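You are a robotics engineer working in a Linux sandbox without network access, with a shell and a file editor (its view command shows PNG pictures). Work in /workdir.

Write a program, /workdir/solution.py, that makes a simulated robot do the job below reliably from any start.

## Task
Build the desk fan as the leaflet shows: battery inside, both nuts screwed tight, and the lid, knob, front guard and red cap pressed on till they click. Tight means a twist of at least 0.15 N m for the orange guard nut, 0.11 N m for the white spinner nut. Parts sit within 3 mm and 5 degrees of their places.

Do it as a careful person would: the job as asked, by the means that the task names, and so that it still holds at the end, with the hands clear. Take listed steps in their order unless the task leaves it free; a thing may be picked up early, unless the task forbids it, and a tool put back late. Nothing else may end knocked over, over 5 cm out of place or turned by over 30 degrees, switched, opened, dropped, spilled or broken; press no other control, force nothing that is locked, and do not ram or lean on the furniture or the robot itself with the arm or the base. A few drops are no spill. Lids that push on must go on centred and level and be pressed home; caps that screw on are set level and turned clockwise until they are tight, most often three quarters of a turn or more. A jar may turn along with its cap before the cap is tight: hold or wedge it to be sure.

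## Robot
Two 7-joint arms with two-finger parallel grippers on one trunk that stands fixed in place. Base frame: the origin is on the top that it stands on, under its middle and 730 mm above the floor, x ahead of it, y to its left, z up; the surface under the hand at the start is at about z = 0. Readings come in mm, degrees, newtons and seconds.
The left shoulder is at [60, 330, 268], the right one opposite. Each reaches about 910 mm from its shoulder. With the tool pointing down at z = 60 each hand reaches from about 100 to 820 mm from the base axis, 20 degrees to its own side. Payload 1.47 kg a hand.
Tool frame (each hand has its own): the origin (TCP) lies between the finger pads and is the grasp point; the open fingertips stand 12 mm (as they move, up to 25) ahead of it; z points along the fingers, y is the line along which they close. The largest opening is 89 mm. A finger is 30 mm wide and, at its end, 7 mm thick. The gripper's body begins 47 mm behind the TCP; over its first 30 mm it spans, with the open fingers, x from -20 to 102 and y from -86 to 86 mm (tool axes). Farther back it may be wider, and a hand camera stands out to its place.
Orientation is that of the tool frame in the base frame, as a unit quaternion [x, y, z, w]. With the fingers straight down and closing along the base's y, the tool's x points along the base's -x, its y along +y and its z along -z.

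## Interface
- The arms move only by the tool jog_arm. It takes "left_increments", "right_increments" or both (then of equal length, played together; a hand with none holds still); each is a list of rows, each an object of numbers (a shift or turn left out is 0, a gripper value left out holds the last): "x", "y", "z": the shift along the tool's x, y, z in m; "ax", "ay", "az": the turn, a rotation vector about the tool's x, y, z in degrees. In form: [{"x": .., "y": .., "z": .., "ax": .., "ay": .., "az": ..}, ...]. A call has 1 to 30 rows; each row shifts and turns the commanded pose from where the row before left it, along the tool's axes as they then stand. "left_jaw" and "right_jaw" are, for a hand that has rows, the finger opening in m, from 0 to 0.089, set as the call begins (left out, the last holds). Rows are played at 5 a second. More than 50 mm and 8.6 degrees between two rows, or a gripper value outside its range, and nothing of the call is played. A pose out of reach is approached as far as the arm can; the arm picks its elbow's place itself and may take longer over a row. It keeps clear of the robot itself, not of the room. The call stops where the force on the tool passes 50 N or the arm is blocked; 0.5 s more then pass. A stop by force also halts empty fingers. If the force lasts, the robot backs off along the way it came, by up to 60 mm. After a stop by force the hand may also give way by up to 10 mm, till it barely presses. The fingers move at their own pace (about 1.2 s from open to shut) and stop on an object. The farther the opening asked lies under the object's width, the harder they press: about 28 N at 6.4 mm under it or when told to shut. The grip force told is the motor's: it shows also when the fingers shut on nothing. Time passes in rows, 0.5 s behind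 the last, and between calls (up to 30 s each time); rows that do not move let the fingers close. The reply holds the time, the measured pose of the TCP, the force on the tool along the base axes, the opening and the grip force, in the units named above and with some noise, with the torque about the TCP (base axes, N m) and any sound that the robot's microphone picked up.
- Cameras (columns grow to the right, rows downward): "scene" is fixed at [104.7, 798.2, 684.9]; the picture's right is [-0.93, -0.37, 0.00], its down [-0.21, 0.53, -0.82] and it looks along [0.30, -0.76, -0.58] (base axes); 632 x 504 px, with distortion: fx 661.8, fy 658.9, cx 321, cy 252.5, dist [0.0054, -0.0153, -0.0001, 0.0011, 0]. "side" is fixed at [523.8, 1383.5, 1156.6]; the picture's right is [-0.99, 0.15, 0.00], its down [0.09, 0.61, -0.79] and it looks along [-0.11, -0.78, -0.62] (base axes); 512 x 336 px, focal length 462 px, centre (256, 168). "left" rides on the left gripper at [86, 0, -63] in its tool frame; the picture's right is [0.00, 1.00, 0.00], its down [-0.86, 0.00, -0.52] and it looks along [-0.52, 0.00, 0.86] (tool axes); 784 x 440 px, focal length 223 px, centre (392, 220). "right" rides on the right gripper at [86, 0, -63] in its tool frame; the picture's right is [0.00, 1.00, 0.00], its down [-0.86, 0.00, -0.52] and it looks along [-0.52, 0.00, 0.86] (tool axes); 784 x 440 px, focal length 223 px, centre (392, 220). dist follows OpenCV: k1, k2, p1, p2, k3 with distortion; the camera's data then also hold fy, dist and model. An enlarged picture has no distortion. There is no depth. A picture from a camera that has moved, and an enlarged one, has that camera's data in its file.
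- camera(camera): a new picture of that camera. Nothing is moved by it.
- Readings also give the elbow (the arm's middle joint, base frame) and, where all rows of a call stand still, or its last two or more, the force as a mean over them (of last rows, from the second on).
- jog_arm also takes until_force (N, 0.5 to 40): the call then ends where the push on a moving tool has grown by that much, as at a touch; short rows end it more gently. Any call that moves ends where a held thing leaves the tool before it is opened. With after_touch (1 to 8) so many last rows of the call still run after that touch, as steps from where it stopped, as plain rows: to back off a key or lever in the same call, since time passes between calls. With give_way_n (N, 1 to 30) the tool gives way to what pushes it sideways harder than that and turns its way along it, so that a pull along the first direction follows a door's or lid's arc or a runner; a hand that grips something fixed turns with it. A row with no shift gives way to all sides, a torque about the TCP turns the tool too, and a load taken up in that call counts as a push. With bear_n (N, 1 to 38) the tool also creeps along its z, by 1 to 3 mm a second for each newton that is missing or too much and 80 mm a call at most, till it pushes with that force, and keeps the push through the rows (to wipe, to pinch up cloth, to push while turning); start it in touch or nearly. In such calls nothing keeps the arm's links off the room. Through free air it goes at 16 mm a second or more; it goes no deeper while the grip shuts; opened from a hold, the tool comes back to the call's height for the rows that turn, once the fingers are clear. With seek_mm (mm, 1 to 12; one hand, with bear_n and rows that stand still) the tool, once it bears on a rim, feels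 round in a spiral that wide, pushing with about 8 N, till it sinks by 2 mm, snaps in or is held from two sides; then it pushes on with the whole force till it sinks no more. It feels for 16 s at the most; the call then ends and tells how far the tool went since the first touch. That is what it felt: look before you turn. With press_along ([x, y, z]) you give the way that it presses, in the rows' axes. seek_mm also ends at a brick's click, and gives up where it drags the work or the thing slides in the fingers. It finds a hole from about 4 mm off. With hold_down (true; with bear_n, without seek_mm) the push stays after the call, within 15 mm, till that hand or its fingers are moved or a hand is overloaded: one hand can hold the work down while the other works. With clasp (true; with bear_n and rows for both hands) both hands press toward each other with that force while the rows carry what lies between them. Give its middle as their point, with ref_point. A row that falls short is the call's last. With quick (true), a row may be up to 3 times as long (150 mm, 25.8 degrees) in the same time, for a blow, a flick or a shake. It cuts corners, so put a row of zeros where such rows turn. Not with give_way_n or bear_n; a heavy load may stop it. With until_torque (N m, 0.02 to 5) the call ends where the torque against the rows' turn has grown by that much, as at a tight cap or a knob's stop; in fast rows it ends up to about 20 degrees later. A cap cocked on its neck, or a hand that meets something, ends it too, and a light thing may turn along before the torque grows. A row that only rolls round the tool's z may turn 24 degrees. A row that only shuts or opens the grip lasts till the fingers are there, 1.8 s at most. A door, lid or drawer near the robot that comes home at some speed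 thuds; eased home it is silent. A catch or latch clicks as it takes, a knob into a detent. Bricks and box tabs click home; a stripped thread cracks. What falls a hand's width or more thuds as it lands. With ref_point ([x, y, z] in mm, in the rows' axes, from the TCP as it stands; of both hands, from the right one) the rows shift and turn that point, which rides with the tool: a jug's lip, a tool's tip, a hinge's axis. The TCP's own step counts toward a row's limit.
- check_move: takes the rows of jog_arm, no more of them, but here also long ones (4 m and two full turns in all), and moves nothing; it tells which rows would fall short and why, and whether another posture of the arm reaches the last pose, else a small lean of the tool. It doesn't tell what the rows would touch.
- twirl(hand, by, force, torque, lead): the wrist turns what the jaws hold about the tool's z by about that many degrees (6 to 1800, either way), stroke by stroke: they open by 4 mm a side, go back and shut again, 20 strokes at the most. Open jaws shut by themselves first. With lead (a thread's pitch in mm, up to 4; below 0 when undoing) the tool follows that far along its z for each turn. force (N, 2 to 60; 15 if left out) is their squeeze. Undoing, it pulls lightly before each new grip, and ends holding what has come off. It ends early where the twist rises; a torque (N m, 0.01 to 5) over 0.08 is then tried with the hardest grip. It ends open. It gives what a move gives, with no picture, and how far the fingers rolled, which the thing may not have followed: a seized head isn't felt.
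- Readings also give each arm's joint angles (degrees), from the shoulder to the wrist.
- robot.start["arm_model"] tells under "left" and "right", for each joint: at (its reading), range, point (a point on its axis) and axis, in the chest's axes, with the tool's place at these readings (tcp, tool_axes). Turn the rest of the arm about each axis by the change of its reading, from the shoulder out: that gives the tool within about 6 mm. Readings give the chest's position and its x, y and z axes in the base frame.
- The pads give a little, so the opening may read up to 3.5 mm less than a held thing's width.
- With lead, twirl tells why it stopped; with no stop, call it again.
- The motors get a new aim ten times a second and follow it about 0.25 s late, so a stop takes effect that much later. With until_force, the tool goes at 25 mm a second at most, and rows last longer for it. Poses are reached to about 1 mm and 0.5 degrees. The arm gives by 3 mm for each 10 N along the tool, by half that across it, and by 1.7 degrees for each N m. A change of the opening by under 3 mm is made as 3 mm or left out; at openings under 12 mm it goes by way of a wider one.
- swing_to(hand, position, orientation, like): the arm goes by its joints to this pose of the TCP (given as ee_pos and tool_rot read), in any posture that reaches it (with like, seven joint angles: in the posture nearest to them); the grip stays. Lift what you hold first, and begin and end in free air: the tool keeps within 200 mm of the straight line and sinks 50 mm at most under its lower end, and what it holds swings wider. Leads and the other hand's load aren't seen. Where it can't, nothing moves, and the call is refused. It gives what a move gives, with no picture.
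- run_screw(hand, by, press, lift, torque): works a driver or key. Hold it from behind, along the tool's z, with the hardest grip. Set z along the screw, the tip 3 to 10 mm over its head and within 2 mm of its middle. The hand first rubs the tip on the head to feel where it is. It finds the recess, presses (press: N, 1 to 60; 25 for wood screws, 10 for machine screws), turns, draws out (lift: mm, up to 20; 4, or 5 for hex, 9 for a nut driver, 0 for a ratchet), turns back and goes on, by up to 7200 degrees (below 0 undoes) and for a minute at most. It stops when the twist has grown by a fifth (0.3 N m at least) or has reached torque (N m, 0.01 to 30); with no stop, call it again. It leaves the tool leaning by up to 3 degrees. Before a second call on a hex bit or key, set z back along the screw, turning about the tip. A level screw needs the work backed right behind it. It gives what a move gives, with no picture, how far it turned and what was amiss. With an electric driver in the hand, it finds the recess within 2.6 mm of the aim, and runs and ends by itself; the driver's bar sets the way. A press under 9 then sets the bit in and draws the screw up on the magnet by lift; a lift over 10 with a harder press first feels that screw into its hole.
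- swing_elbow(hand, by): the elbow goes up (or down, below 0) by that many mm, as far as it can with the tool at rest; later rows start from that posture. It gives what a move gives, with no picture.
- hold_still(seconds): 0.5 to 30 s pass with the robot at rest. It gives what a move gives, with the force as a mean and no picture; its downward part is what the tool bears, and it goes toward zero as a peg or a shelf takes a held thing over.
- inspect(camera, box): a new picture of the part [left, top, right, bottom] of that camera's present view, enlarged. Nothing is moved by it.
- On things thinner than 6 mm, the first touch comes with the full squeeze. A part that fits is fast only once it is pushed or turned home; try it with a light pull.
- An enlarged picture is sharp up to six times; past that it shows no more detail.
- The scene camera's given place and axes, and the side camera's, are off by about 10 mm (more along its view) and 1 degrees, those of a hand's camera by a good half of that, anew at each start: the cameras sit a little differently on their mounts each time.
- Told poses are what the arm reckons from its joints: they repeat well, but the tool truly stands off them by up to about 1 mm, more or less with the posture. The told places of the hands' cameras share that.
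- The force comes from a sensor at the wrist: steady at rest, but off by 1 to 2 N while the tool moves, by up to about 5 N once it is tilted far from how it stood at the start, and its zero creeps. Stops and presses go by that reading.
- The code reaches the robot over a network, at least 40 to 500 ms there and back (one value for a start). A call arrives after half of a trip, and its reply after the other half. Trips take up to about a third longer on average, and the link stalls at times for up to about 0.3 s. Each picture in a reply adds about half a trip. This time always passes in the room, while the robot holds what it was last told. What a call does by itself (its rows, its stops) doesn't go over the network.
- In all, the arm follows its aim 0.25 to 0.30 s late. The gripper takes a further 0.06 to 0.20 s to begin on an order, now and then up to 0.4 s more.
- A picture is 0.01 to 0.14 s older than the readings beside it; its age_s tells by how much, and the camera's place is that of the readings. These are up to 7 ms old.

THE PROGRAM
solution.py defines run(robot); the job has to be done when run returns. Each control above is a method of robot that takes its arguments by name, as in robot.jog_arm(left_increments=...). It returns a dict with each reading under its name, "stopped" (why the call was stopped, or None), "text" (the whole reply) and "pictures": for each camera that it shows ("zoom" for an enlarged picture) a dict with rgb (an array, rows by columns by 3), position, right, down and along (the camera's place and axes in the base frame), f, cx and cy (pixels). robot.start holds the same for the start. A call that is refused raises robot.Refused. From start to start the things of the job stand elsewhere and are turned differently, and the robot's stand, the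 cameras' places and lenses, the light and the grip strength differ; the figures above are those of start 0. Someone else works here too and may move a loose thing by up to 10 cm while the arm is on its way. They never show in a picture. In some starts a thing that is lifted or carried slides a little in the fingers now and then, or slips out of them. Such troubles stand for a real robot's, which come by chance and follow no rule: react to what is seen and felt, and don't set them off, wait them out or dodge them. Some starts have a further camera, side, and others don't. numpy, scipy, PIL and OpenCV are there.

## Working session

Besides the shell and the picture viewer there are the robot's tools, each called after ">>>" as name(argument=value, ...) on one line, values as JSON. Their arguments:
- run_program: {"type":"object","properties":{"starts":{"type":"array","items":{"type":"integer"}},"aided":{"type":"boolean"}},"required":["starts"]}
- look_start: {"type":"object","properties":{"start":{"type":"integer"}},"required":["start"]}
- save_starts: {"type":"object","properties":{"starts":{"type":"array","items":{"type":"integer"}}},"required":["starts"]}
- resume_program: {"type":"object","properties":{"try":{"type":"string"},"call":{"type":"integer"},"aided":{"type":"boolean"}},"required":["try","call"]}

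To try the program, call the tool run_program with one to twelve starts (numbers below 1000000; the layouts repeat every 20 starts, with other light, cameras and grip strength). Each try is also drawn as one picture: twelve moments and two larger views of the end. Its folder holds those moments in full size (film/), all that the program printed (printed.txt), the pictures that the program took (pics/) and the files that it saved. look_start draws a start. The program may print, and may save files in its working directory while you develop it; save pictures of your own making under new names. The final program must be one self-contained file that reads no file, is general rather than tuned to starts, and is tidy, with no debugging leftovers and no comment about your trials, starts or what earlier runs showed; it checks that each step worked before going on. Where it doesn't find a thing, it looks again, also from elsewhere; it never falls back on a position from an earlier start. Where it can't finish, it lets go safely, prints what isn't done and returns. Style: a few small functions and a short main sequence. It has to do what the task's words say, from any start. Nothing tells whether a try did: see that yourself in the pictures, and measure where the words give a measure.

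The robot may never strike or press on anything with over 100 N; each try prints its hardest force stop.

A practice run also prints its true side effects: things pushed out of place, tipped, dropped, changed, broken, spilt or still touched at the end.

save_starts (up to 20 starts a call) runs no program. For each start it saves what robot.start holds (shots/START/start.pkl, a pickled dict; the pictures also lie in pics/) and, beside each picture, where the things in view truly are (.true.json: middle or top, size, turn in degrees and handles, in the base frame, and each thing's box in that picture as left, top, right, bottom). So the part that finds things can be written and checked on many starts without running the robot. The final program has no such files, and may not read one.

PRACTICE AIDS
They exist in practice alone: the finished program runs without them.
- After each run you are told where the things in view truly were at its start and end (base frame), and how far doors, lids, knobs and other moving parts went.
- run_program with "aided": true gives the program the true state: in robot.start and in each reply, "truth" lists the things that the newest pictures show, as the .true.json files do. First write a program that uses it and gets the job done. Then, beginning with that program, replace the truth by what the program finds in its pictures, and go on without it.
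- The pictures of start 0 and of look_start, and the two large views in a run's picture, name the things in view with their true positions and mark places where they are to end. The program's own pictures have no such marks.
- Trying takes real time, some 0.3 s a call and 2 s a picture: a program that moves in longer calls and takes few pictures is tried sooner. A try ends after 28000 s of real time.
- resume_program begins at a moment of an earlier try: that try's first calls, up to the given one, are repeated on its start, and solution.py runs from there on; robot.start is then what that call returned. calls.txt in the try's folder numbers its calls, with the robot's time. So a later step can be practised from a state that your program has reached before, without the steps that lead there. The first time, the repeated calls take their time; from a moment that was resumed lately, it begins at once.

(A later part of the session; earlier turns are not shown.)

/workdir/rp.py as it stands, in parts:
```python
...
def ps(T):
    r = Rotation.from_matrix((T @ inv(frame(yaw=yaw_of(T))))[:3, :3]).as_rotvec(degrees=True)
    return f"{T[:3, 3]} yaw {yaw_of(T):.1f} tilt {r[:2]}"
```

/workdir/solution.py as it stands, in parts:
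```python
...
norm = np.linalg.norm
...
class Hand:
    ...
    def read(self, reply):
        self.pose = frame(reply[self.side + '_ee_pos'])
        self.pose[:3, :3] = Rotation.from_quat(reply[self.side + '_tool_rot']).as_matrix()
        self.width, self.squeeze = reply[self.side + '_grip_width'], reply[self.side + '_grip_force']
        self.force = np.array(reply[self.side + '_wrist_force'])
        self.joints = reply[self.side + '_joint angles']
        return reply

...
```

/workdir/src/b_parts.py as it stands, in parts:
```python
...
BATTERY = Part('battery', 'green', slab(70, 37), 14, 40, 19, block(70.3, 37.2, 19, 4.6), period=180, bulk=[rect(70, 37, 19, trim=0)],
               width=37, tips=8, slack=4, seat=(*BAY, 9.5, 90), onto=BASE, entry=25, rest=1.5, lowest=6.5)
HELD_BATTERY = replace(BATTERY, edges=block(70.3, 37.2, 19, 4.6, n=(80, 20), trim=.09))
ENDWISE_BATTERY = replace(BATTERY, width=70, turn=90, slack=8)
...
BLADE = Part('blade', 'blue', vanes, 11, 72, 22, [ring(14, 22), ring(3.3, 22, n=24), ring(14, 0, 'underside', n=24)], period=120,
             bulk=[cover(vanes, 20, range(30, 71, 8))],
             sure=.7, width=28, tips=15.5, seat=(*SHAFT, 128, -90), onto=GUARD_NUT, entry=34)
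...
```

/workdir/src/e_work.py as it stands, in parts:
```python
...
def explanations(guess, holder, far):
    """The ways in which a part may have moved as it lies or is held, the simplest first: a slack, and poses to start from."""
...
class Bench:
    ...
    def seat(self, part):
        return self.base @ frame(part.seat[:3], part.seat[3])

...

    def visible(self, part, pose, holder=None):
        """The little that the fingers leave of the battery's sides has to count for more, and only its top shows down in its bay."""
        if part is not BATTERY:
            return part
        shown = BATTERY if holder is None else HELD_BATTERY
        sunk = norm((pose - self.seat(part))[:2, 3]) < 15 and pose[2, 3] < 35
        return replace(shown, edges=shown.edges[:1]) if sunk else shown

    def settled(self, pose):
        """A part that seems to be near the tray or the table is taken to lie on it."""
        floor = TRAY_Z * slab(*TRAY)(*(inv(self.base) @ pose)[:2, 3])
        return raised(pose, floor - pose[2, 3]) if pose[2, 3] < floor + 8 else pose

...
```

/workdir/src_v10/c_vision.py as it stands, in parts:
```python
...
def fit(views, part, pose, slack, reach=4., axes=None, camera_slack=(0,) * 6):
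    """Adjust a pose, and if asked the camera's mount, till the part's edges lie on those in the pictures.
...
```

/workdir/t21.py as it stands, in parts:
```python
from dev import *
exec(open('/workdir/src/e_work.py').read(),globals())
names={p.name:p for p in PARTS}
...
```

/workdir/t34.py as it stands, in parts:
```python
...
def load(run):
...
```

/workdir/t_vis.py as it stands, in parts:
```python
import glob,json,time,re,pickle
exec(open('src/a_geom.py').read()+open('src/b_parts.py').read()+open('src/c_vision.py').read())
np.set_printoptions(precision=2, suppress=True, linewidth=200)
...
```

View /workdir/m.png

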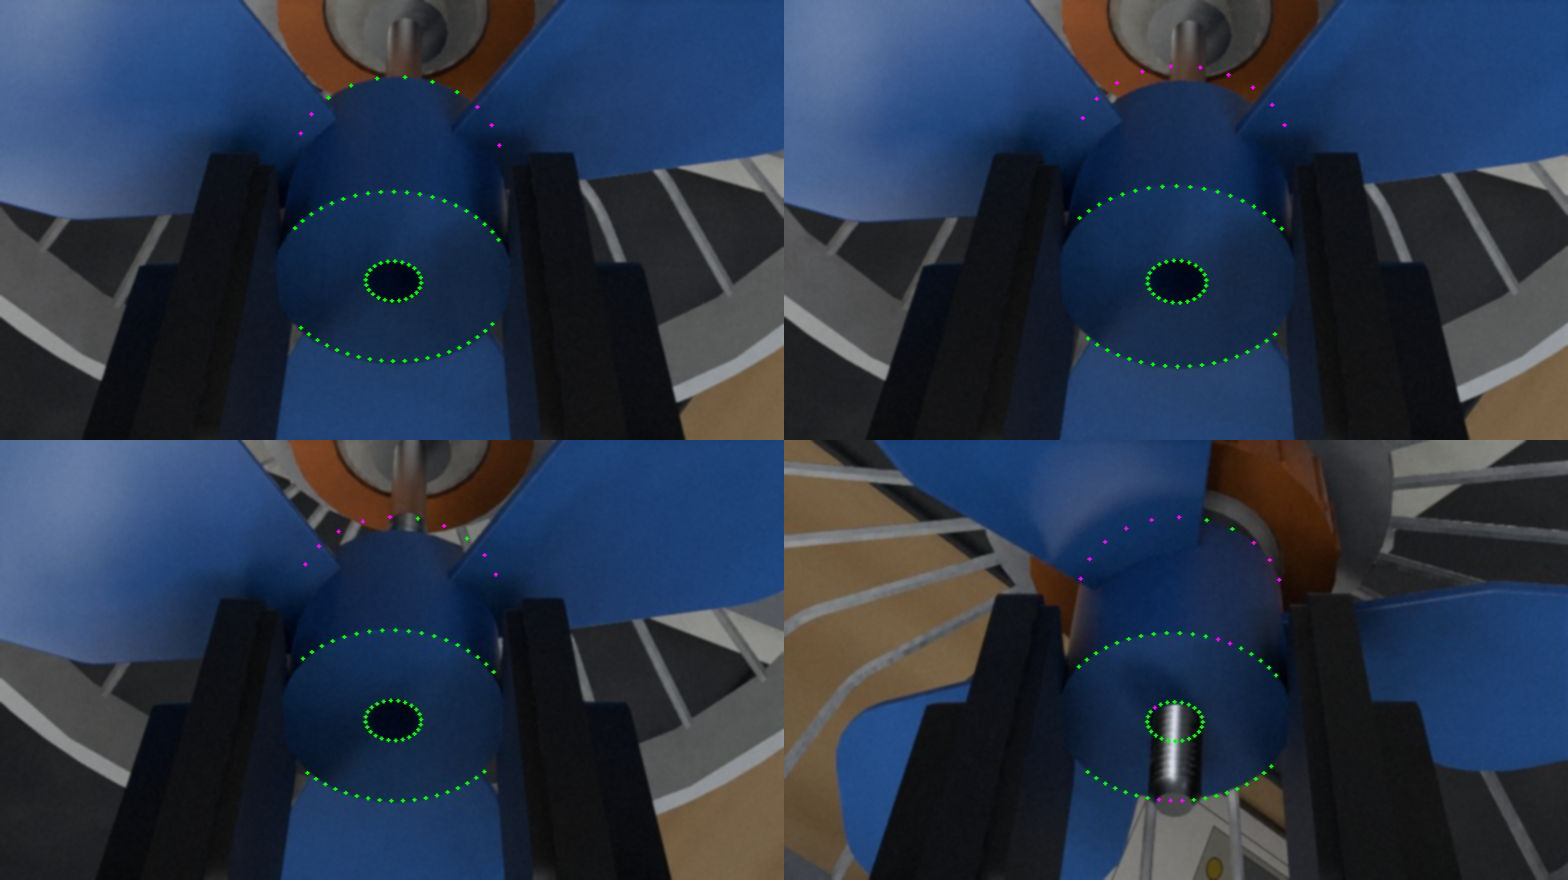

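```bash
cd /workdir && cat rp.py | head -60; cat t34.py | head -40
```

```text
from t30 import *
import json,glob
def told_mount():
    M=np.eye(4); M[:3]=np.c_[[0,1,0],[-.857,0,-.515],[-.515,0,.857],[86,0,-63]]; return M
class Replay:
    def __init__(s,run,first,base,sign):
        s.Z=sorted(glob.glob(run+'/pics/*_zoom.png'))
        s.calls=[int(l.split()[0]) for l in open(run+'/calls.txt') if l.split()[-1]=='inspect']
        s.sign=sign; s.queue=s.calls[s.calls.index(first):][:6]; s.mount=np.eye(4)
        b=Bench.__new__(Bench); b.hand=s; b.calibrate(base); s.base=b.base; s.b=b
    def pic(s,c):
        f=s.Z[s.calls.index(c)]; p=json.load(open(f[:-3]+'json')); p['rgb']=cv2.imread(f)[:,:,::-1].copy(); return p
    def travel(s,*a): pass
    def look(s,*a):
        p=s.pic(s.queue.pop(0)); return View(p,camera_of(p))
    def view(s,c,width):
        p=s.pic(c); v=View(p,camera_of(p)@s.mount); v.tool=camera_of(p)@inv(told_mount())
        for side in (1,-1): v.hide(apply(v.tool,[(x,side*(width/2+y),z) for x in (-16,16) for y in (-1,13) for z in (-40,fingertip(width)+1)]))
        return v
def ps(T):
    r = Rotation.from_matrix((T @ inv(frame(yaw=yaw_of(T))))[:3, :3]).as_rotvec(degrees=True)
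    return f"{T[:3, 3]} yaw {yaw_of(T):.1f} tilt {r[:2]}"
from t30 import *
import json,glob,time,collections
NAMED={'rear guard':REAR_GUARD,'guard nut':GUARD_NUT,'blade':BLADE,'front guard':FRONT_GUARD,'base':BASE}
def load(run):
    Z=sorted(glob.glob(run+'/pics/*_zoom.png'))
    calls=[int(l.split()[0]) for l in open(run+'/calls.txt') if l.split()[-1]=='inspect']
    cams=pickle.load(open(run+'/cams.pkl','rb')); notes=pickle.load(open(run+'/notes.pkl','rb'))
    def view(c):
        f=Z[calls.index(c)]; p=json.load(open(f[:-3]+'json')); p['rgb']=cv2.imread(f)[:,:,::-1].copy()
        side,cam,pose,w=cams[c]; v=View(p,cam); v.tool=pose; v.width=w
        for s in (1,-1): v.hide(apply(pose,[(x,s*(w/2+y),z) for x in (-16,16) for y in (-1,13) for z in (-40,fingertip(w)+1)]))
        return v
    return notes,view,len(Z)==len(calls)
def sights(runs):
    for run in runs:
        notes,view,ok=load(run)
        if not ok: continue
        for i,n in enumerate(notes):
            if n['kind']!='sight': continue
            held=notes[i-1]['part'] if notes[i-1]['kind']=='held' else None
            part=SHUT_BASE if n['shut'] else GUARD_RIM if n['part']=='rear guard' and held=='front guard' else NAMED[n['part']]
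            yield run,n,part,held,view
if __name__=='__main__':
    rng=np.random.default_rng(0)
    PAT={'now':around(0,1)+around(7,7),'dense':around(0,1)+around(3.5,7)+around(7,13)}
    res=collections.defaultdict(list)
    for run,n,part,held,view in sights(sorted(glob.glob('runs/040_*'))):
        if n['q']<.38: print('low',run,n['call'],n['part'],held,n['q']); continue
        v=view(n['call'])
        for k in range(3):
            a=rng.uniform(0,7); r=rng.uniform(2,8)
            g=frame((r*np.cos(a),r*np.sin(a),0))@n['pose']
            for name,pat in PAT.items():
                if name=='dense' and part is not GUARD_RIM: continue
                t=time.time(); pose,q=best_fit(v,part,[s@g for s in pat],FLAT)
                res[(n['part'],held,name)].append((norm((pose-n['pose'])[:2,3]),q,time.time()-t,n['q']))
    for k,r in res.items():
        r=np.array(r); print(k,len(r),'wrong',int((r[:,0]>.6).sum()),'wrong&accepted',int(((r[:,0]>.6)&(r[:,1]>=.38)).sum()),'minq %.2f'%r[:,3].min(),'t %.1f'%r[:,2].mean())
```

```bash
cd /workdir && head -12 t30.py; cat > t45.py <<'E'
from t34 import *
notes,view,ok=load('runs/054_start130')
from rp import ps
for c in (328,332):
    n=[n for n in notes if n['call']==c][0]; v=view(c)
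    print(c, ps(n['guess']))
    for far in (False,True):
        for rank,(slack,starts) in enumerate(explanations(n['guess'],v.tool,far)):
            for st in starts[:3]:
                pose,q,_=fit([v],BLADE,st,slack,10 if far else 4,v.tool)
                print('  ',far,rank,(pose-n['guess'])[:3,3].round(2),round(q,2))
E
python3 t45.py
```

```text
import pickle,sys,numpy as np,types
src=''.join(open('/workdir/src/'+f).read() for f in 'a_geom.py b_parts.py c_vision.py d_hand.py e_work.py'.split())
S=types.ModuleType('S'); sys.modules['S']=S; exec(src,S.__dict__)
from S import *
np.set_printoptions(precision=1,suppress=True,linewidth=200)
def bench(path):
    st=pickle.load(open(path,'rb'))
    b=Bench.__new__(Bench); b.hands=[]
    for side in ('left','right'):
        h=Hand.__new__(Hand); h.side,h.sign=side,1 if side=='left' else -1; h.shoulder=SHOULDER*(1,h.sign); b.hands.append(h)
    b.base,b.hand,b.places,b.homes,b.fitted,b.held,b.blocked=st['base'],b.hands[st['active']],st['places'],st['homes'],[],None,[]
    return b
328 [351.1  -0.2 164.1] yaw -90.0 tilt [0.1 0. ]
   False 0 [0. 0. 0.] 0.93
   False 1 [0.  0.  0.2] 0.93
   False 1 [0.  0.1 0.1] 0.93
   False 1 [  0.2   0.  -12.6] 0.19
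   False 2 [ 0.5 -1.4  1.6] 0.93
   False 3 [ 0.2 -0.6  1.1] 0.93
   True 0 [0. 0. 0.] 0.93
   True 1 [0.  0.  0.2] 0.93
   True 1 [0.  0.1 0.1] 0.93
   True 1 [0.  0.1 0.1] 0.93
   True 2 [ 0.5 -1.4  1.6] 0.93
   True 3 [ 0.2 -0.6  1.1] 0.93
   True 3 [ 0.2 -0.7  1.1] 0.93
   True 3 [ 0.2 -0.6  1.1] 0.93
332 [351.3  -0.7 164.7] yaw -90.4 tilt [0.  0.1]
   False 0 [0. 0. 0.] 0.49
   False 1 [-0.  -0.   0.6] 0.61
   False 1 [-0.   0.   0.5] 0.59
   False 1 [  0.   -0.1 -13.5] 0.24
   False 2 [ 1.6 -5.   5.1] 0.86
   False 3 [-0.1  0.4  1.1] 0.93
   True 0 [0. 0. 0.] 0.49
   True 1 [-0.  -0.   0.6] 0.61
   True 1 [-0.   0.   0.7] 0.59
   True 1 [-0.   0.1  0.5] 0.58
   True 2 [ 1.6 -5.2  5.2] 0.86
   True 3 [-0.1  0.4  1.1] 0.93
   True 3 [-0.1  0.4  1.1] 0.93
   True 3 [-0.1  0.4  1.1] 0.93
```

```bash
cd /workdir && python3 - <<'E'
s=open('src/e_work.py').read()
old=s[s.index("    def visible(self, part, pose, holder=None):"):s.index("    def settled(self, pose):")]
new='''    def visible(self, part, pose, holder=None):
        """A part with the edges to match it by; the battery's depend on whether it is held, and whether it is down in its bay."""
        if part is not BATTERY:
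            return part
        shown = BATTERY if holder is None else HELD_BATTERY
        sunk = norm((pose - self.seat(part))[:2, 3]) < 15 and pose[2, 3] < 35
        return replace(shown, edges=shown.edges[:1]) if sunk else shown

'''
open('src/e_work.py','w').write(s.replace(old,new))
p=open('src/b_parts.py').read()
p=p.replace("HELD_BATTERY = replace(","# The fingers hide most of its long sides, so what is left of them is sampled more densely.\nHELD_BATTERY = replace(")
open('src/b_parts.py','w').write(p)
E
./build.sh e_work.py nodebug && cp solution.py solution_final4.py && rm -rf src_v11 && cp -r src src_v11 && grep -n "log(\|pickle\|open(\|truth\|DEBUG" solution.py; python3 -m pyflakes solution.py 2>/dev/null; awk '{ if (length($0)>m) m=length($0) } END {print m}' solution.py
```

```text
975 ../solution.py
239:    shade = np.log(rgb.mean(2) + 10)
139
```

>>> run_program(starts=[140,141,142,143,144,145,146,147,148,149,151,153], aided=false)

```text
start 140: the program ran to its end; ended at 1119 s after 409 calls; force stops 0; side effects: none; picture: runs/055_start140/film.png
truly, at the start (base frame, mm): desk fan base middle [334.0, -50.0, 85.0], turned -90.0 degrees; green battery pack middle [439.0, 85.0, 14.0], turned 0.0 degrees; white rear guard middle [418.0, 232.0, 24.0], turned -90.0 degrees; blue fan blade middle [290.0, 111.0, 15.0], turned -120.0 degrees; grey battery lid middle [274.0, -202.0, 14.0], turned -90.0 degrees; yellow speed knob middle [264.0, -290.0, 13.0], turned -90.0 degrees; orange guard nut middle [374.0, -185.0, 11.0], turned -90.0 degrees; white spinner nut middle [449.0, -185.0, 15.0], turned -90.0 degrees; blue rimmed front guard middle [416.0, -332.0, 33.0], turned -90.0 degrees; red centre cap middle [264.0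, -360.0, 13.0], turned -90.0 degrees; black parts tray middle [364.0, -50.0, 4.0], turned -90.0 degrees; fan leaflet middle [632.0, 278.0, 133.0], turned -89.0 degrees
truly, at the end (base frame, mm): desk fan base middle [335.0, -49.0, 85.0], turned -90.0 degrees; green battery pack middle [274.0, -28.0, 23.0], turned -91.0 degrees; white rear guard middle [403.0, -50.0, 129.0], turned -120.0 degrees; blue fan blade middle [393.0, -44.0, 143.0], turned 157.0 degrees; grey battery lid middle [274.0, -27.0, 43.0], turned -90.0 degrees; yellow speed knob middle [273.0, -101.0, 47.0], turned -60.0 degrees; orange guard nut middle [403.0, -49.0, 119.0], turned 29.0 degrees; white spinner nut middle [403.0, -49.0, 164.0], turned -34.0 degrees; blue rimmed front guard middle [403.0, -50.0, 171.0], turned -45.0 degrees; red centre cap middle [403.0, -50.0, 201.0], turned -46.0 degrees; fan leaflet middle [632.0, 278.0, 133.0], turned -89.0 degrees

start 141: the program ran to its end; ended at 1231 s after 419 calls; force stops 0; side effects: none; picture: runs/055_start141/film.png
truly, at the start (base frame, mm): desk fan base middle [331.0, -102.0, 85.0], turned -90.0 degrees; green battery pack middle [437.0, 33.0, 14.0], turned 0.0 degrees; white rear guard middle [415.0, 180.0, 24.0], turned -90.0 degrees; blue fan blade middle [287.0, 58.0, 15.0], turned -120.0 degrees; grey battery lid middle [272.0, -254.0, 14.0], turned -90.0 degrees; yellow speed knob middle [262.0, -342.0, 13.0], turned -90.0 degrees; orange guard nut middle [372.0, -237.0, 11.0], turned -90.0 degrees; white spinner nut middle [447.0, -237.0, 15.0], turned -90.0 degrees; blue rimmed front guard middle [414.0, -384.0, 33.0], turned -90.0 degrees; red centre cap middle [262.0, -412.0, 13.0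], turned -90.0 degrees; black parts tray middle [362.0, -102.0, 4.0], turned -90.0 degrees; fan leaflet middle [628.0, 214.0, 133.0], turned -89.0 degrees
truly, at the end (base frame, mm): desk fan base middle [333.0, -102.0, 85.0], turned -90.0 degrees; green battery pack middle [272.0, -79.0, 23.0], turned -90.0 degrees; white rear guard middle [402.0, -103.0, 129.0], turned -107.0 degrees; blue fan blade middle [399.0, -92.0, 143.0], turned 105.0 degrees; grey battery lid middle [272.0, -80.0, 43.0], turned -90.0 degrees; yellow speed knob middle [272.0, -154.0, 47.0], turned -2.0 degrees; orange guard nut middle [401.0, -103.0, 119.0], turned 38.0 degrees; white spinner nut middle [401.0, -103.0, 164.0], turned 13.0 degrees; blue rimmed front guard middle [402.0, -103.0, 171.0], turned -45.0 degrees; red centre cap middle [402.0, -103.0, 201.0], turned -60.0 degrees; fan leaflet middle [628.0, 214.0, 133.0], turned -89.0 degrees; black parts tray middle [363.0, -102.0, 4.0], turned -90.0 degrees

start 142: the program ran to its end; ended at 1101 s after 410 calls; force stops 0; side effects: none; picture: runs/055_start142/film.png
truly, at the start (base frame, mm): desk fan base middle [332.0, -52.0, 85.0], turned -90.0 degrees; green battery pack middle [437.0, 84.0, 14.0], turned 0.0 degrees; white rear guard middle [416.0, 231.0, 24.0], turned -90.0 degrees; blue fan blade middle [288.0, 109.0, 15.0], turned -120.0 degrees; grey battery lid middle [273.0, -204.0, 14.0], turned -90.0 degrees; yellow speed knob middle [263.0, -292.0, 13.0], turned -90.0 degrees; orange guard nut middle [373.0, -186.0, 11.0], turned -90.0 degrees; white spinner nut middle [448.0, -186.0, 15.0], turned -90.0 degrees; blue rimmed front guard middle [415.0, -333.0, 33.0], turned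 -90.0 degrees; red centre cap middle [263.0, -362.0, 13.0], turned -90.0 degrees; black parts tray middle [362.0, -51.0, 4.0], turned -90.0 degrees; fan leaflet middle [635.0, 275.0, 133.0], turned -89.0 degrees
truly, at the end (base frame, mm): desk fan base middle [333.0, -50.0, 85.0], turned -90.0 degrees; green battery pack middle [271.0, -29.0, 23.0], turned -90.0 degrees; white rear guard middle [401.0, -50.0, 129.0], turned -118.0 degrees; blue fan blade middle [391.0, -44.0, 143.0], turned 150.0 degrees; grey battery lid middle [271.0, -29.0, 43.0], turned -90.0 degrees; yellow speed knob middle [272.0, -103.0, 47.0], turned -60.0 degrees; orange guard nut middle [400.0, -50.0, 119.0], turned -10.0 degrees; white spinner nut middle [400.0, -50.0, 164.0], turned 17.0 degrees; blue rimmed front guard middle [401.0, -50.0, 171.0], turned -45.0 degrees; red centre cap middle [401.0, -50.0, 201.0], turned -45.0 degrees; fan leaflet middle [635.0, 275.0, 133.0], turned -89.0 degrees

start 143: the program ran to its end; ended at 1104 s after 426 calls; force stops 0; side effects: none; picture: runs/055_start143/film.png
truly, at the start (base frame, mm): desk fan base middle [337.0, -8.0, 85.0], turned -90.0 degrees; green battery pack middle [442.0, 128.0, 14.0], turned 0.0 degrees; white rear guard middle [421.0, 275.0, 24.0], turned -90.0 degrees; blue fan blade middle [293.0, 153.0, 15.0], turned -120.0 degrees; grey battery lid middle [278.0, -160.0, 14.0], turned -90.0 degrees; yellow speed knob middle [268.0, -248.0, 13.0], turned -90.0 degrees; orange guard nut middle [378.0, -143.0, 11.0], turned -90.0 degrees; white spinner nut middle [473.0, -139.0, 15.0], turned -60.0 degrees; blue rimmed front guard middle [420.0, -289.0, 33.0], turned -90.0 degrees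; red centre cap middle [269.0, -318.0, 13.0], turned -90.0 degrees; fan leaflet middle [631.0, 310.0, 133.0], turned -90.0 degrees; black parts tray middle [368.0, -8.0, 4.0], turned -90.0 degrees
truly, at the end (base frame, mm): desk fan base middle [338.0, -7.0, 85.0], turned -90.0 degrees; green battery pack middle [276.0, 16.0, 23.0], turned -90.0 degrees; white rear guard middle [405.0, -7.0, 129.0], turned -119.0 degrees; blue fan blade middle [397.0, 0.0, 143.0], turned 143.0 degrees; grey battery lid middle [277.0, 15.0, 43.0], turned -90.0 degrees; yellow speed knob middle [277.0, -59.0, 47.0], turned -90.0 degrees; orange guard nut middle [406.0, -7.0, 119.0], turned 30.0 degrees; white spinner nut middle [406.0, -7.0, 164.0], turned -70.0 degrees; blue rimmed front guard middle [405.0, -7.0, 171.0], turned -60.0 degrees; red centre cap middle [405.0, -7.0, 201.0], turned -45.0 degrees; fan leaflet middle [631.0, 310.0, 133.0], turned -90.0 degrees

start 144: the program ran to its end; ended at 1162 s after 436 calls; force stops 0; side effects: none; picture: runs/055_start144/film.png
truly, at the start (base frame, mm): desk fan base middle [282.0, -2.0, 85.0], turned -90.0 degrees; green battery pack middle [438.0, 94.0, 14.0], turned 84.0 degrees; white rear guard middle [367.0, 280.0, 24.0], turned -90.0 degrees; blue fan blade middle [239.0, 158.0, 15.0], turned -120.0 degrees; grey battery lid middle [223.0, -154.0, 14.0], turned -90.0 degrees; yellow speed knob middle [213.0, -242.0, 13.0], turned -90.0 degrees; orange guard nut middle [323.0, -137.0, 11.0], turned -90.0 degrees; white spinner nut middle [398.0, -137.0, 15.0], turned -90.0 degrees; blue rimmed front guard middle [365.0, -284.0, 33.0], turned -90.0 degrees; red centre cap middle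 [213.0, -312.0, 13.0], turned -90.0 degrees; black parts tray middle [313.0, -2.0, 4.0], turned -90.0 degrees; fan leaflet middle [576.0, 365.0, 133.0], turned -90.0 degrees; mailer leaflet middle [563.0, -80.0, 783.0], turned -90.0 degrees
truly, at the end (base frame, mm): desk fan base middle [284.0, -2.0, 85.0], turned -91.0 degrees; green battery pack middle [222.0, 20.0, 23.0], turned 90.0 degrees; white rear guard middle [350.0, -2.0, 129.0], turned -122.0 degrees; blue fan blade middle [343.0, 5.0, 143.0], turned 142.0 degrees; grey battery lid middle [222.0, 20.0, 43.0], turned -91.0 degrees; yellow speed knob middle [222.0, -54.0, 47.0], turned -48.0 degrees; orange guard nut middle [351.0, -3.0, 119.0], turned 76.0 degrees; white spinner nut middle [351.0, -3.0, 164.0], turned 16.0 degrees; blue rimmed front guard middle [350.0, -2.0, 171.0], turned -60.0 degrees; red centre cap middle [350.0, -2.0, 201.0], turned -45.0 degrees; fan leaflet middle [576.0, 365.0, 133.0], turned -90.0 degrees

start 145: the program ran to its end; ended at 1104 s after 430 calls; force stops 0; side effects: none; picture: runs/055_start145/film.png
truly, at the start (base frame, mm): desk fan base middle [285.0, -70.0, 85.0], turned -91.0 degrees; green battery pack middle [392.0, 64.0, 14.0], turned -1.0 degrees; white rear guard middle [373.0, 212.0, 24.0], turned -91.0 degrees; blue fan blade middle [243.0, 92.0, 15.0], turned -121.0 degrees; grey battery lid middle [224.0, -221.0, 14.0], turned -91.0 degrees; yellow speed knob middle [213.0, -309.0, 13.0], turned -91.0 degrees; orange guard nut middle [324.0, -205.0, 11.0], turned -91.0 degrees; white spinner nut middle [399.0, -206.0, 15.0], turned -91.0 degrees; blue rimmed front guard middle [365.0, -352.0, 33.0], turned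 -91.0 degrees; red centre cap middle [213.0, -379.0, 13.0], turned -91.0 degrees; black parts tray middle [316.0, -70.0, 4.0], turned -91.0 degrees; fan leaflet middle [581.0, 260.0, 133.0], turned -90.0 degrees; mailer leaflet middle [563.0, -130.0, 783.0], turned -90.0 degrees
truly, at the end (base frame, mm): desk fan base middle [289.0, -72.0, 85.0], turned -93.0 degrees; green battery pack middle [229.0, -47.0, 23.0], turned -93.0 degrees; white rear guard middle [356.0, -76.0, 129.0], turned -122.0 degrees; blue fan blade middle [347.0, -69.0, 143.0], turned 151.0 degrees; grey battery lid middle [228.0, -47.0, 43.0], turned -93.0 degrees; yellow speed knob middle [225.0, -121.0, 47.0], turned -48.0 degrees; orange guard nut middle [356.0, -76.0, 119.0], turned -26.0 degrees; white spinner nut middle [356.0, -76.0, 164.0], turned -28.0 degrees; blue rimmed front guard middle [356.0, -76.0, 171.0], turned -46.0 degrees; red centre cap middle [356.0, -76.0, 201.0], turned -47.0 degrees; fan leaflet middle [581.0, 260.0, 133.0], turned -90.0 degrees
truly, parts that move: green mailer front wall turns from 90 (shut) to 0 (open) degrees: 0 at the start, 0 to 0 on the way, 0 at the end; green mailer left front ear turns from 90 (shut) to 0 (open) degrees: -0 at the start, -0 to -0 on the way, -0 at the end

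start 146: the program ran to its end; ended at 1125 s after 430 calls; force stops 0; side effects: none; picture: runs/055_start146/film.png
truly, at the start (base frame, mm): desk fan base middle [334.0, -50.0, 85.0], turned -90.0 degrees; green battery pack middle [439.0, 85.0, 14.0], turned 0.0 degrees; white rear guard middle [418.0, 232.0, 24.0], turned -90.0 degrees; blue fan blade middle [290.0, 111.0, 15.0], turned -120.0 degrees; grey battery lid middle [274.0, -202.0, 14.0], turned -90.0 degrees; yellow speed knob middle [264.0, -290.0, 13.0], turned -90.0 degrees; orange guard nut middle [374.0, -185.0, 11.0], turned -90.0 degrees; white spinner nut middle [449.0, -185.0, 15.0], turned -90.0 degrees; blue rimmed front guard middle [416.0, -332.0, 33.0], turned -90.0 degrees; red centre cap middle [264.0, -360.0, 13.0], turned -90.0 degrees; black parts tray middle [364.0, -50.0, 4.0], turned -90.0 degrees; fan leaflet middle [633.0, 198.0, 133.0], turned -91.0 degrees
truly, at the end (base frame, mm): desk fan base middle [334.0, -49.0, 85.0], turned -90.0 degrees; green battery pack middle [273.0, -28.0, 23.0], turned -91.0 degrees; white rear guard middle [402.0, -49.0, 129.0], turned -116.0 degrees; blue fan blade middle [396.0, -39.0, 143.0], turned 125.0 degrees; grey battery lid middle [273.0, -27.0, 43.0], turned -90.0 degrees; yellow speed knob middle [273.0, -101.0, 47.0], turned -60.0 degrees; orange guard nut middle [402.0, -49.0, 119.0], turned 36.0 degrees; white spinner nut middle [402.0, -49.0, 164.0], turned 16.0 degrees; blue rimmed front guard middle [402.0, -49.0, 171.0], turned -45.0 degrees; red centre cap middle [402.0, -49.0, 201.0], turned -45.0 degrees; fan leaflet middle [633.0, 198.0, 133.0], turned -91.0 degrees

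start 147: the program ran to its end; ended at 1092 s after 418 calls; force stops 0; side effects: none; picture: runs/055_start147/film.png
truly, at the start (base frame, mm): desk fan base middle [284.0, 0.0, 85.0], turned -90.0 degrees; green battery pack middle [389.0, 135.0, 14.0], turned 0.0 degrees; white rear guard middle [368.0, 282.0, 24.0], turned -90.0 degrees; blue fan blade middle [240.0, 161.0, 15.0], turned -120.0 degrees; grey battery lid middle [224.0, -152.0, 14.0], turned -90.0 degrees; yellow speed knob middle [214.0, -240.0, 13.0], turned -90.0 degrees; orange guard nut middle [324.0, -135.0, 11.0], turned -90.0 degrees; white spinner nut middle [399.0, -135.0, 15.0], turned -90.0 degrees; blue rimmed front guard middle [366.0, -282.0, 33.0], turned -90.0 degrees; red centre cap middle [214.0, -310.0, 13.0], turned -90.0 degrees; black parts tray middle [314.0, 0.0, 4.0], turned -90.0 degrees; fan leaflet middle [581.0, 305.0, 133.0], turned -91.0 degrees
truly, at the end (base frame, mm): desk fan base middle [284.0, 1.0, 85.0], turned -90.0 degrees; green battery pack middle [223.0, 22.0, 23.0], turned -90.0 degrees; white rear guard middle [352.0, 0.0, 129.0], turned -107.0 degrees; blue fan blade middle [342.0, 7.0, 143.0], turned 150.0 degrees; grey battery lid middle [223.0, 23.0, 43.0], turned -90.0 degrees; yellow speed knob middle [223.0, -51.0, 47.0], turned -45.0 degrees; orange guard nut middle [352.0, 1.0, 119.0], turned 27.0 degrees; white spinner nut middle [352.0, 1.0, 164.0], turned 14.0 degrees; blue rimmed front guard middle [352.0, 0.0, 171.0], turned -63.0 degrees; red centre cap middle [352.0, 0.0, 201.0], turned -60.0 degrees; fan leaflet middle [581.0, 305.0, 133.0], turned -91.0 degrees

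start 148: the program ran to its end; ended at 1165 s after 455 calls; force stops 0; side effects: none; picture: runs/055_start148/film.png
truly, at the start (base frame, mm): desk fan base middle [284.0, -100.0, 85.0], turned -90.0 degrees; green battery pack middle [389.0, 35.0, 14.0], turned 0.0 degrees; white rear guard middle [368.0, 182.0, 24.0], turned -90.0 degrees; blue fan blade middle [240.0, 61.0, 15.0], turned -120.0 degrees; grey battery lid middle [224.0, -252.0, 14.0], turned -90.0 degrees; yellow speed knob middle [214.0, -340.0, 13.0], turned -90.0 degrees; orange guard nut middle [324.0, -235.0, 11.0], turned -90.0 degrees; white spinner nut middle [399.0, -235.0, 15.0], turned -90.0 degrees; blue rimmed front guard middle [366.0, -382.0, 33.0], turned -90.0 degrees; red centre cap middle [229.0, -429.0, 13.0], turned 1.0 degrees; fan leaflet middle [583.0, 220.0, 133.0], turned -91.0 degrees; black parts tray middle [314.0, -100.0, 4.0], turned -90.0 degrees
truly, at the end (base frame, mm): desk fan base middle [285.0, -100.0, 85.0], turned -90.0 degrees; green battery pack middle [224.0, -77.0, 23.0], turned -91.0 degrees; white rear guard middle [353.0, -100.0, 129.0], turned -106.0 degrees; blue fan blade middle [345.0, -91.0, 143.0], turned 133.0 degrees; grey battery lid middle [224.0, -77.0, 43.0], turned -90.0 degrees; yellow speed knob middle [223.0, -151.0, 47.0], turned -30.0 degrees; orange guard nut middle [353.0, -100.0, 119.0], turned 47.0 degrees; white spinner nut middle [353.0, -100.0, 164.0], turned -2.0 degrees; blue rimmed front guard middle [353.0, -100.0, 171.0], turned -29.0 degrees; red centre cap middle [353.0, -100.0, 201.0], turned 120.0 degrees; fan leaflet middle [583.0, 220.0, 133.0], turned -91.0 degrees; black parts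 tray middle [315.0, -99.0, 4.0], turned -90.0 degrees

start 149: the program ran to its end; ended at 1272 s after 485 calls; force stops 0; side effects: none; picture: runs/055_start149/film.png
truly, at the start (base frame, mm): desk fan base middle [284.0, 0.0, 85.0], turned -90.0 degrees; green battery pack middle [389.0, 135.0, 14.0], turned 0.0 degrees; white rear guard middle [368.0, 282.0, 24.0], turned -90.0 degrees; blue fan blade middle [240.0, 161.0, 15.0], turned -120.0 degrees; grey battery lid middle [224.0, -152.0, 14.0], turned -90.0 degrees; yellow speed knob middle [214.0, -240.0, 13.0], turned -90.0 degrees; orange guard nut middle [324.0, -135.0, 11.0], turned -90.0 degrees; white spinner nut middle [399.0, -135.0, 15.0], turned -90.0 degrees; blue rimmed front guard middle [366.0, -282.0, 33.0], turned -90.0 degrees; red centre cap middle [214.0, -310.0, 13.0], turned -90.0 degrees; black parts tray middle [314.0, 0.0, 4.0], turned -90.0 degrees; fan leaflet middle [583.0, 340.0, 133.0], turned -90.0 degrees
truly, at the end (base frame, mm): desk fan base middle [285.0, 0.0, 85.0], turned -90.0 degrees; green battery pack middle [223.0, 23.0, 23.0], turned -91.0 degrees; white rear guard middle [352.0, -1.0, 129.0], turned -155.0 degrees; blue fan blade middle [345.0, 9.0, 143.0], turned 134.0 degrees; grey battery lid middle [223.0, 23.0, 43.0], turned -90.0 degrees; yellow speed knob middle [223.0, -51.0, 47.0], turned -46.0 degrees; orange guard nut middle [352.0, 0.0, 119.0], turned 28.0 degrees; white spinner nut middle [352.0, 0.0, 164.0], turned 16.0 degrees; blue rimmed front guard middle [352.0, -1.0, 171.0], turned -60.0 degrees; red centre cap middle [352.0, -1.0, 201.0], turned -59.0 degrees; fan leaflet middle [583.0, 340.0, 133.0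], turned -90.0 degrees

start 151: the program ran to its end; ended at 1123 s after 461 calls; force stops 0; side effects: none; picture: runs/055_start151/film.png
truly, at the start (base frame, mm): desk fan base middle [334.0, -100.0, 85.0], turned -90.0 degrees; green battery pack middle [439.0, 35.0, 14.0], turned 0.0 degrees; white rear guard middle [418.0, 182.0, 24.0], turned -90.0 degrees; blue fan blade middle [290.0, 61.0, 15.0], turned -120.0 degrees; grey battery lid middle [274.0, -252.0, 14.0], turned -90.0 degrees; yellow speed knob middle [264.0, -340.0, 13.0], turned -90.0 degrees; orange guard nut middle [374.0, -235.0, 11.0], turned -90.0 degrees; white spinner nut middle [449.0, -235.0, 15.0], turned -90.0 degrees; blue rimmed front guard middle [416.0, -382.0, 33.0], turned -90.0 degrees; red centre cap middle [264.0, -410.0, 13.0], turned -90.0 degrees; black parts tray middle [364.0, -100.0, 4.0], turned -90.0 degrees; fan leaflet middle [631.0, 210.0, 133.0], turned -90.0 degrees
truly, at the end (base frame, mm): desk fan base middle [336.0, -100.0, 85.0], turned -91.0 degrees; green battery pack middle [275.0, -78.0, 23.0], turned -91.0 degrees; white rear guard middle [404.0, -101.0, 129.0], turned -120.0 degrees; blue fan blade middle [412.0, -94.0, 143.0], turned 48.0 degrees; grey battery lid middle [275.0, -78.0, 43.0], turned -91.0 degrees; yellow speed knob middle [274.0, -152.0, 47.0], turned 0.0 degrees; orange guard nut middle [404.0, -101.0, 119.0], turned 42.0 degrees; white spinner nut middle [404.0, -101.0, 164.0], turned 10.0 degrees; blue rimmed front guard middle [404.0, -101.0, 171.0], turned -59.0 degrees; red centre cap middle [404.0, -101.0, 201.0], turned -60.0 degrees; fan leaflet middle [631.0, 210.0, 133.0], turned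 -90.0 degrees; black parts tray middle [365.0, -99.0, 4.0], turned -90.0 degrees

start 153: the program ran to its end; ended at 1078 s after 415 calls; force stops 0; side effects: none; picture: runs/055_start153/film.png
truly, at the start (base frame, mm): desk fan base middle [334.0, -100.0, 85.0], turned -90.0 degrees; green battery pack middle [439.0, 35.0, 14.0], turned 0.0 degrees; white rear guard middle [418.0, 182.0, 24.0], turned -90.0 degrees; blue fan blade middle [290.0, 61.0, 15.0], turned -120.0 degrees; grey battery lid middle [274.0, -252.0, 14.0], turned -90.0 degrees; yellow speed knob middle [264.0, -340.0, 13.0], turned -90.0 degrees; orange guard nut middle [374.0, -235.0, 11.0], turned -90.0 degrees; white spinner nut middle [449.0, -235.0, 15.0], turned -90.0 degrees; blue rimmed front guard middle [416.0, -382.0, 33.0], turned -90.0 degrees; red centre cap middle [264.0, -410.0, 13.0], turned -90.0 degrees; black parts tray middle [364.0, -100.0, 4.0], turned -90.0 degrees; fan leaflet middle [631.0, 210.0, 133.0], turned -90.0 degrees
truly, at the end (base frame, mm): desk fan base middle [335.0, -100.0, 85.0], turned -90.0 degrees; green battery pack middle [273.0, -77.0, 23.0], turned -90.0 degrees; white rear guard middle [403.0, -99.0, 129.0], turned -119.0 degrees; blue fan blade middle [392.0, -94.0, 143.0], turned 154.0 degrees; grey battery lid middle [273.0, -78.0, 43.0], turned -90.0 degrees; yellow speed knob middle [273.0, -152.0, 47.0], turned 0.0 degrees; orange guard nut middle [402.0, -100.0, 119.0], turned -14.0 degrees; white spinner nut middle [402.0, -100.0, 164.0], turned 45.0 degrees; blue rimmed front guard middle [403.0, -99.0, 171.0], turned -45.0 degrees; red centre cap middle [403.0, -99.0, 201.0], turned -57.0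 degrees; fan leaflet middle [631.0, 210.0, 133.0], turned -90.0 degrees; black parts tray middle [365.0, -100.0, 4.0], turned -90.0 degrees
```

```bash
cd /workdir && cmp solution.py solution_final4.py && cmp solution.py runs/055_start140/solution.py && echo same; for d in runs/055_*; do echo "$d printed=$(wc -c < $d/printed.txt) recoveries=$(grep -c swing_elbow $d/calls.txt) twirls=$(grep -c twirl $d/calls.txt) $(grep swing_elbow $d/calls.txt | tr '\n' ';')"; done; head -5 runs/055_start149/calls.txt
```

```text
same
runs/055_start140 printed=0 recoveries=0 twirls=6 
runs/055_start141 printed=0 recoveries=1 twirls=6 175 391.6 s swing_elbow;
runs/055_start142 printed=0 recoveries=0 twirls=6 
runs/055_start143 printed=0 recoveries=1 twirls=6 101 193.9 s swing_elbow;
runs/055_start144 printed=0 recoveries=0 twirls=6 
runs/055_start145 printed=0 recoveries=0 twirls=6 
runs/055_start146 printed=0 recoveries=1 twirls=6 99 195.0 s swing_elbow;
runs/055_start147 printed=0 recoveries=0 twirls=6 
runs/055_start148 printed=0 recoveries=1 twirls=6 77 148.0 s swing_elbow;
runs/055_start149 printed=0 recoveries=2 twirls=6 221 426.4 s swing_elbow;243 475.3 s swing_elbow;
runs/055_start151 printed=0 recoveries=1 twirls=6 274 647.8 s swing_elbow;
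runs/055_start153 printed=0 recoveries=0 twirls=6 
1 6.7 s jog_arm
2 8.9 s jog_arm
3 10.9 s jog_arm
4 11.1 s inspect
5 15.2 s jog_arm
```

View /workdir/runs/055_start145/film.png

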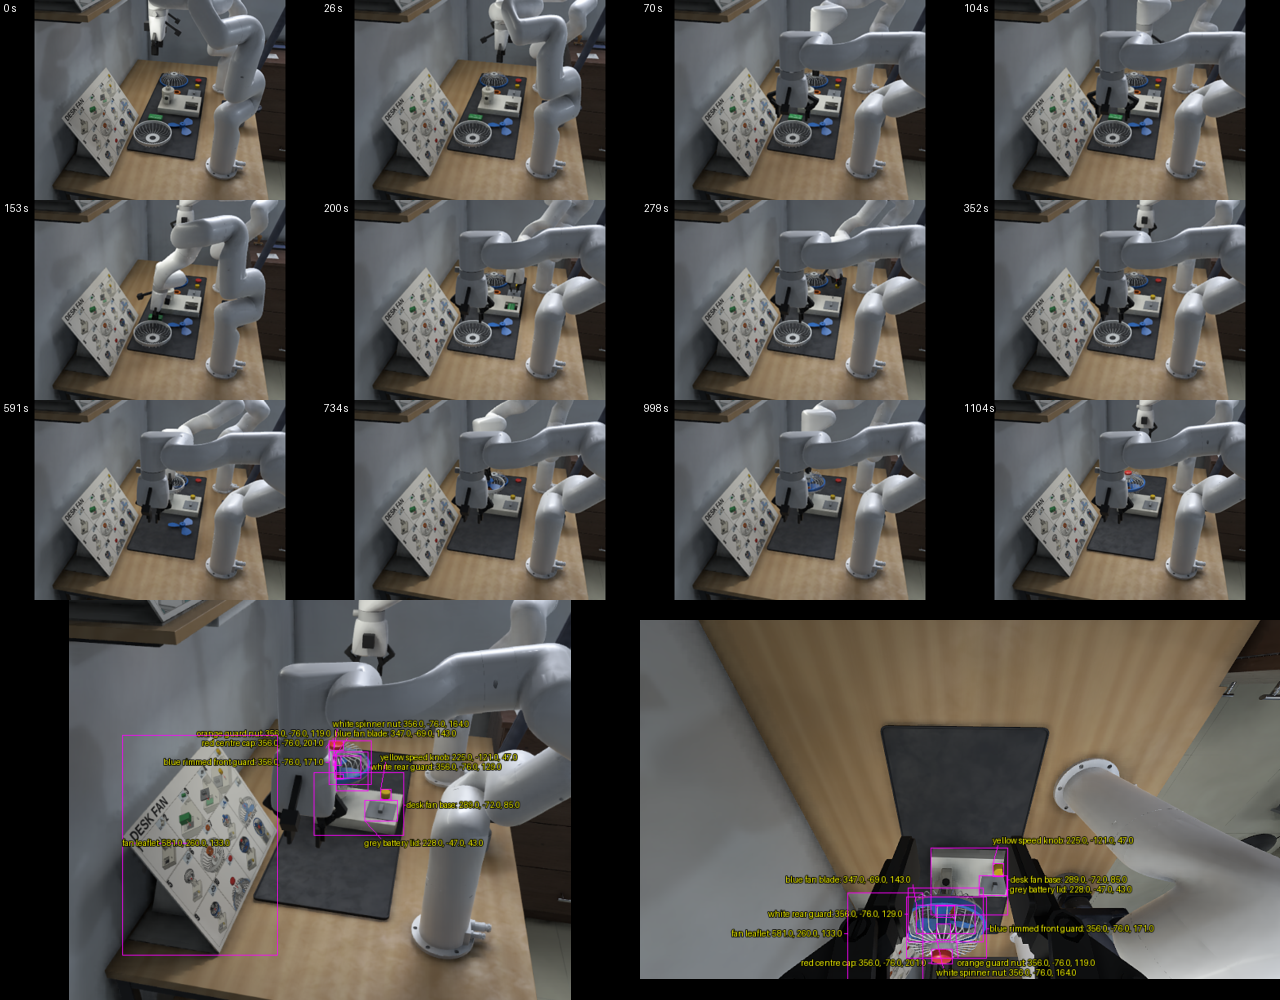

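```bash
cd /workdir && python3 - <<'E'
import glob,cv2,numpy as np
rows=[]
for s,c in [(141,175),(143,101),(146,99),(148,77),(149,221),(149,243),(151,274)]:
    run=f'runs/055_start{s}'
    L=[l.split() for l in open(run+'/calls.txt')]
    Z=sorted(glob.glob(run+'/pics/*_zoom.png')); calls=[int(l[0]) for l in L if l[-1]=='inspect']
    i=max(k for k,x in enumerate(calls) if x<c)
    print(s,c,[(l[0],l[1],l[-1][:4]) for l in L[c-7:c+2]])
    ims=[]
    for k in (i-1,i,i+1,i+2):
        im=cv2.resize(cv2.imread(Z[k]),(356,200)); cv2.putText(im,f'{s}: call {calls[k]}'+(' after' if k>i else ''),(4,16),0,.55,(0,255,255),2); ims.append(im)
    rows.append(np.hstack(ims))
cv2.imwrite('m.png',np.vstack(rows))
E
```

```text
141 175 [('169', '373.6', 'jog_'), ('170', '375.8', 'jog_'), ('171', '381.4', 'jog_'), ('172', '386.4', 'jog_'), ('173', '389.0', 'jog_'), ('174', '389.4', 'insp'), ('175', '391.6', 'swin'), ('176', '393.6', 'jog_'), ('177', '395.6', 'jog_')]
143 101 [('95', '176.2', 'insp'), ('96', '178.3', 'jog_'), ('97', '184.3', 'jog_'), ('98', '189.8', 'jog_'), ('99', '192.3', 'jog_'), ('100', '192.4', 'insp'), ('101', '193.9', 'swin'), ('102', '195.6', 'jog_'), ('103', '197.2', 'jog_')]
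146 99 [('93', '176.7', 'insp'), ('94', '178.9', 'jog_'), ('95', '185.0', 'jog_'), ('96', '190.6', 'jog_'), ('97', '193.1', 'jog_'), ('98', '193.3', 'insp'), ('99', '195.0', 'swin'), ('100', '196.7', 'jog_'), ('101', '198.4', 'jog_')]
148 77 [('71', '138.4', 'jog_'), ('72', '138.6', 'insp'), ('73', '141.6', 'jog_'), ('74', '143.3', 'jog_'), ('75', '146.2', 'jog_'), ('76', '146.4', 'insp'), ('77', '148.0', 'swin'), ('78', '149.7', 'jog_'), ('79', '151.4', 'jog_')]
149 221 [('215', '415.1', 'insp'), ('216', '418.4', 'jog_'), ('217', '420.1', 'jog_'), ('218', '422.9', 'jog_'), ('219', '423.1', 'insp'), ('220', '425.3', 'jog_'), ('221', '426.4', 'swin'), ('222', '429.6', 'jog_'), ('223', '429.8', 'insp')]
149 243 [('237', '461.9', 'insp'), ('238', '465.3', 'jog_'), ('239', '467.0', 'jog_'), ('240', '469.8', 'jog_'), ('241', '470.0', 'insp'), ('242', '474.2', 'jog_'), ('243', '475.3', 'swin'), ('244', '478.1', 'jog_'), ('245', '479.9', 'jog_')]
151 274 [('268', '638.6', 'jog_'), ('269', '638.6', 'insp'), ('270', '641.7', 'jog_'), ('271', '643.3', 'jog_'), ('272', '645.7', 'jog_'), ('273', '645.8', 'insp'), ('274', '647.8', 'swin'), ('275', '649.4', 'jog_'), ('276', '651.0', 'jog_')]
```

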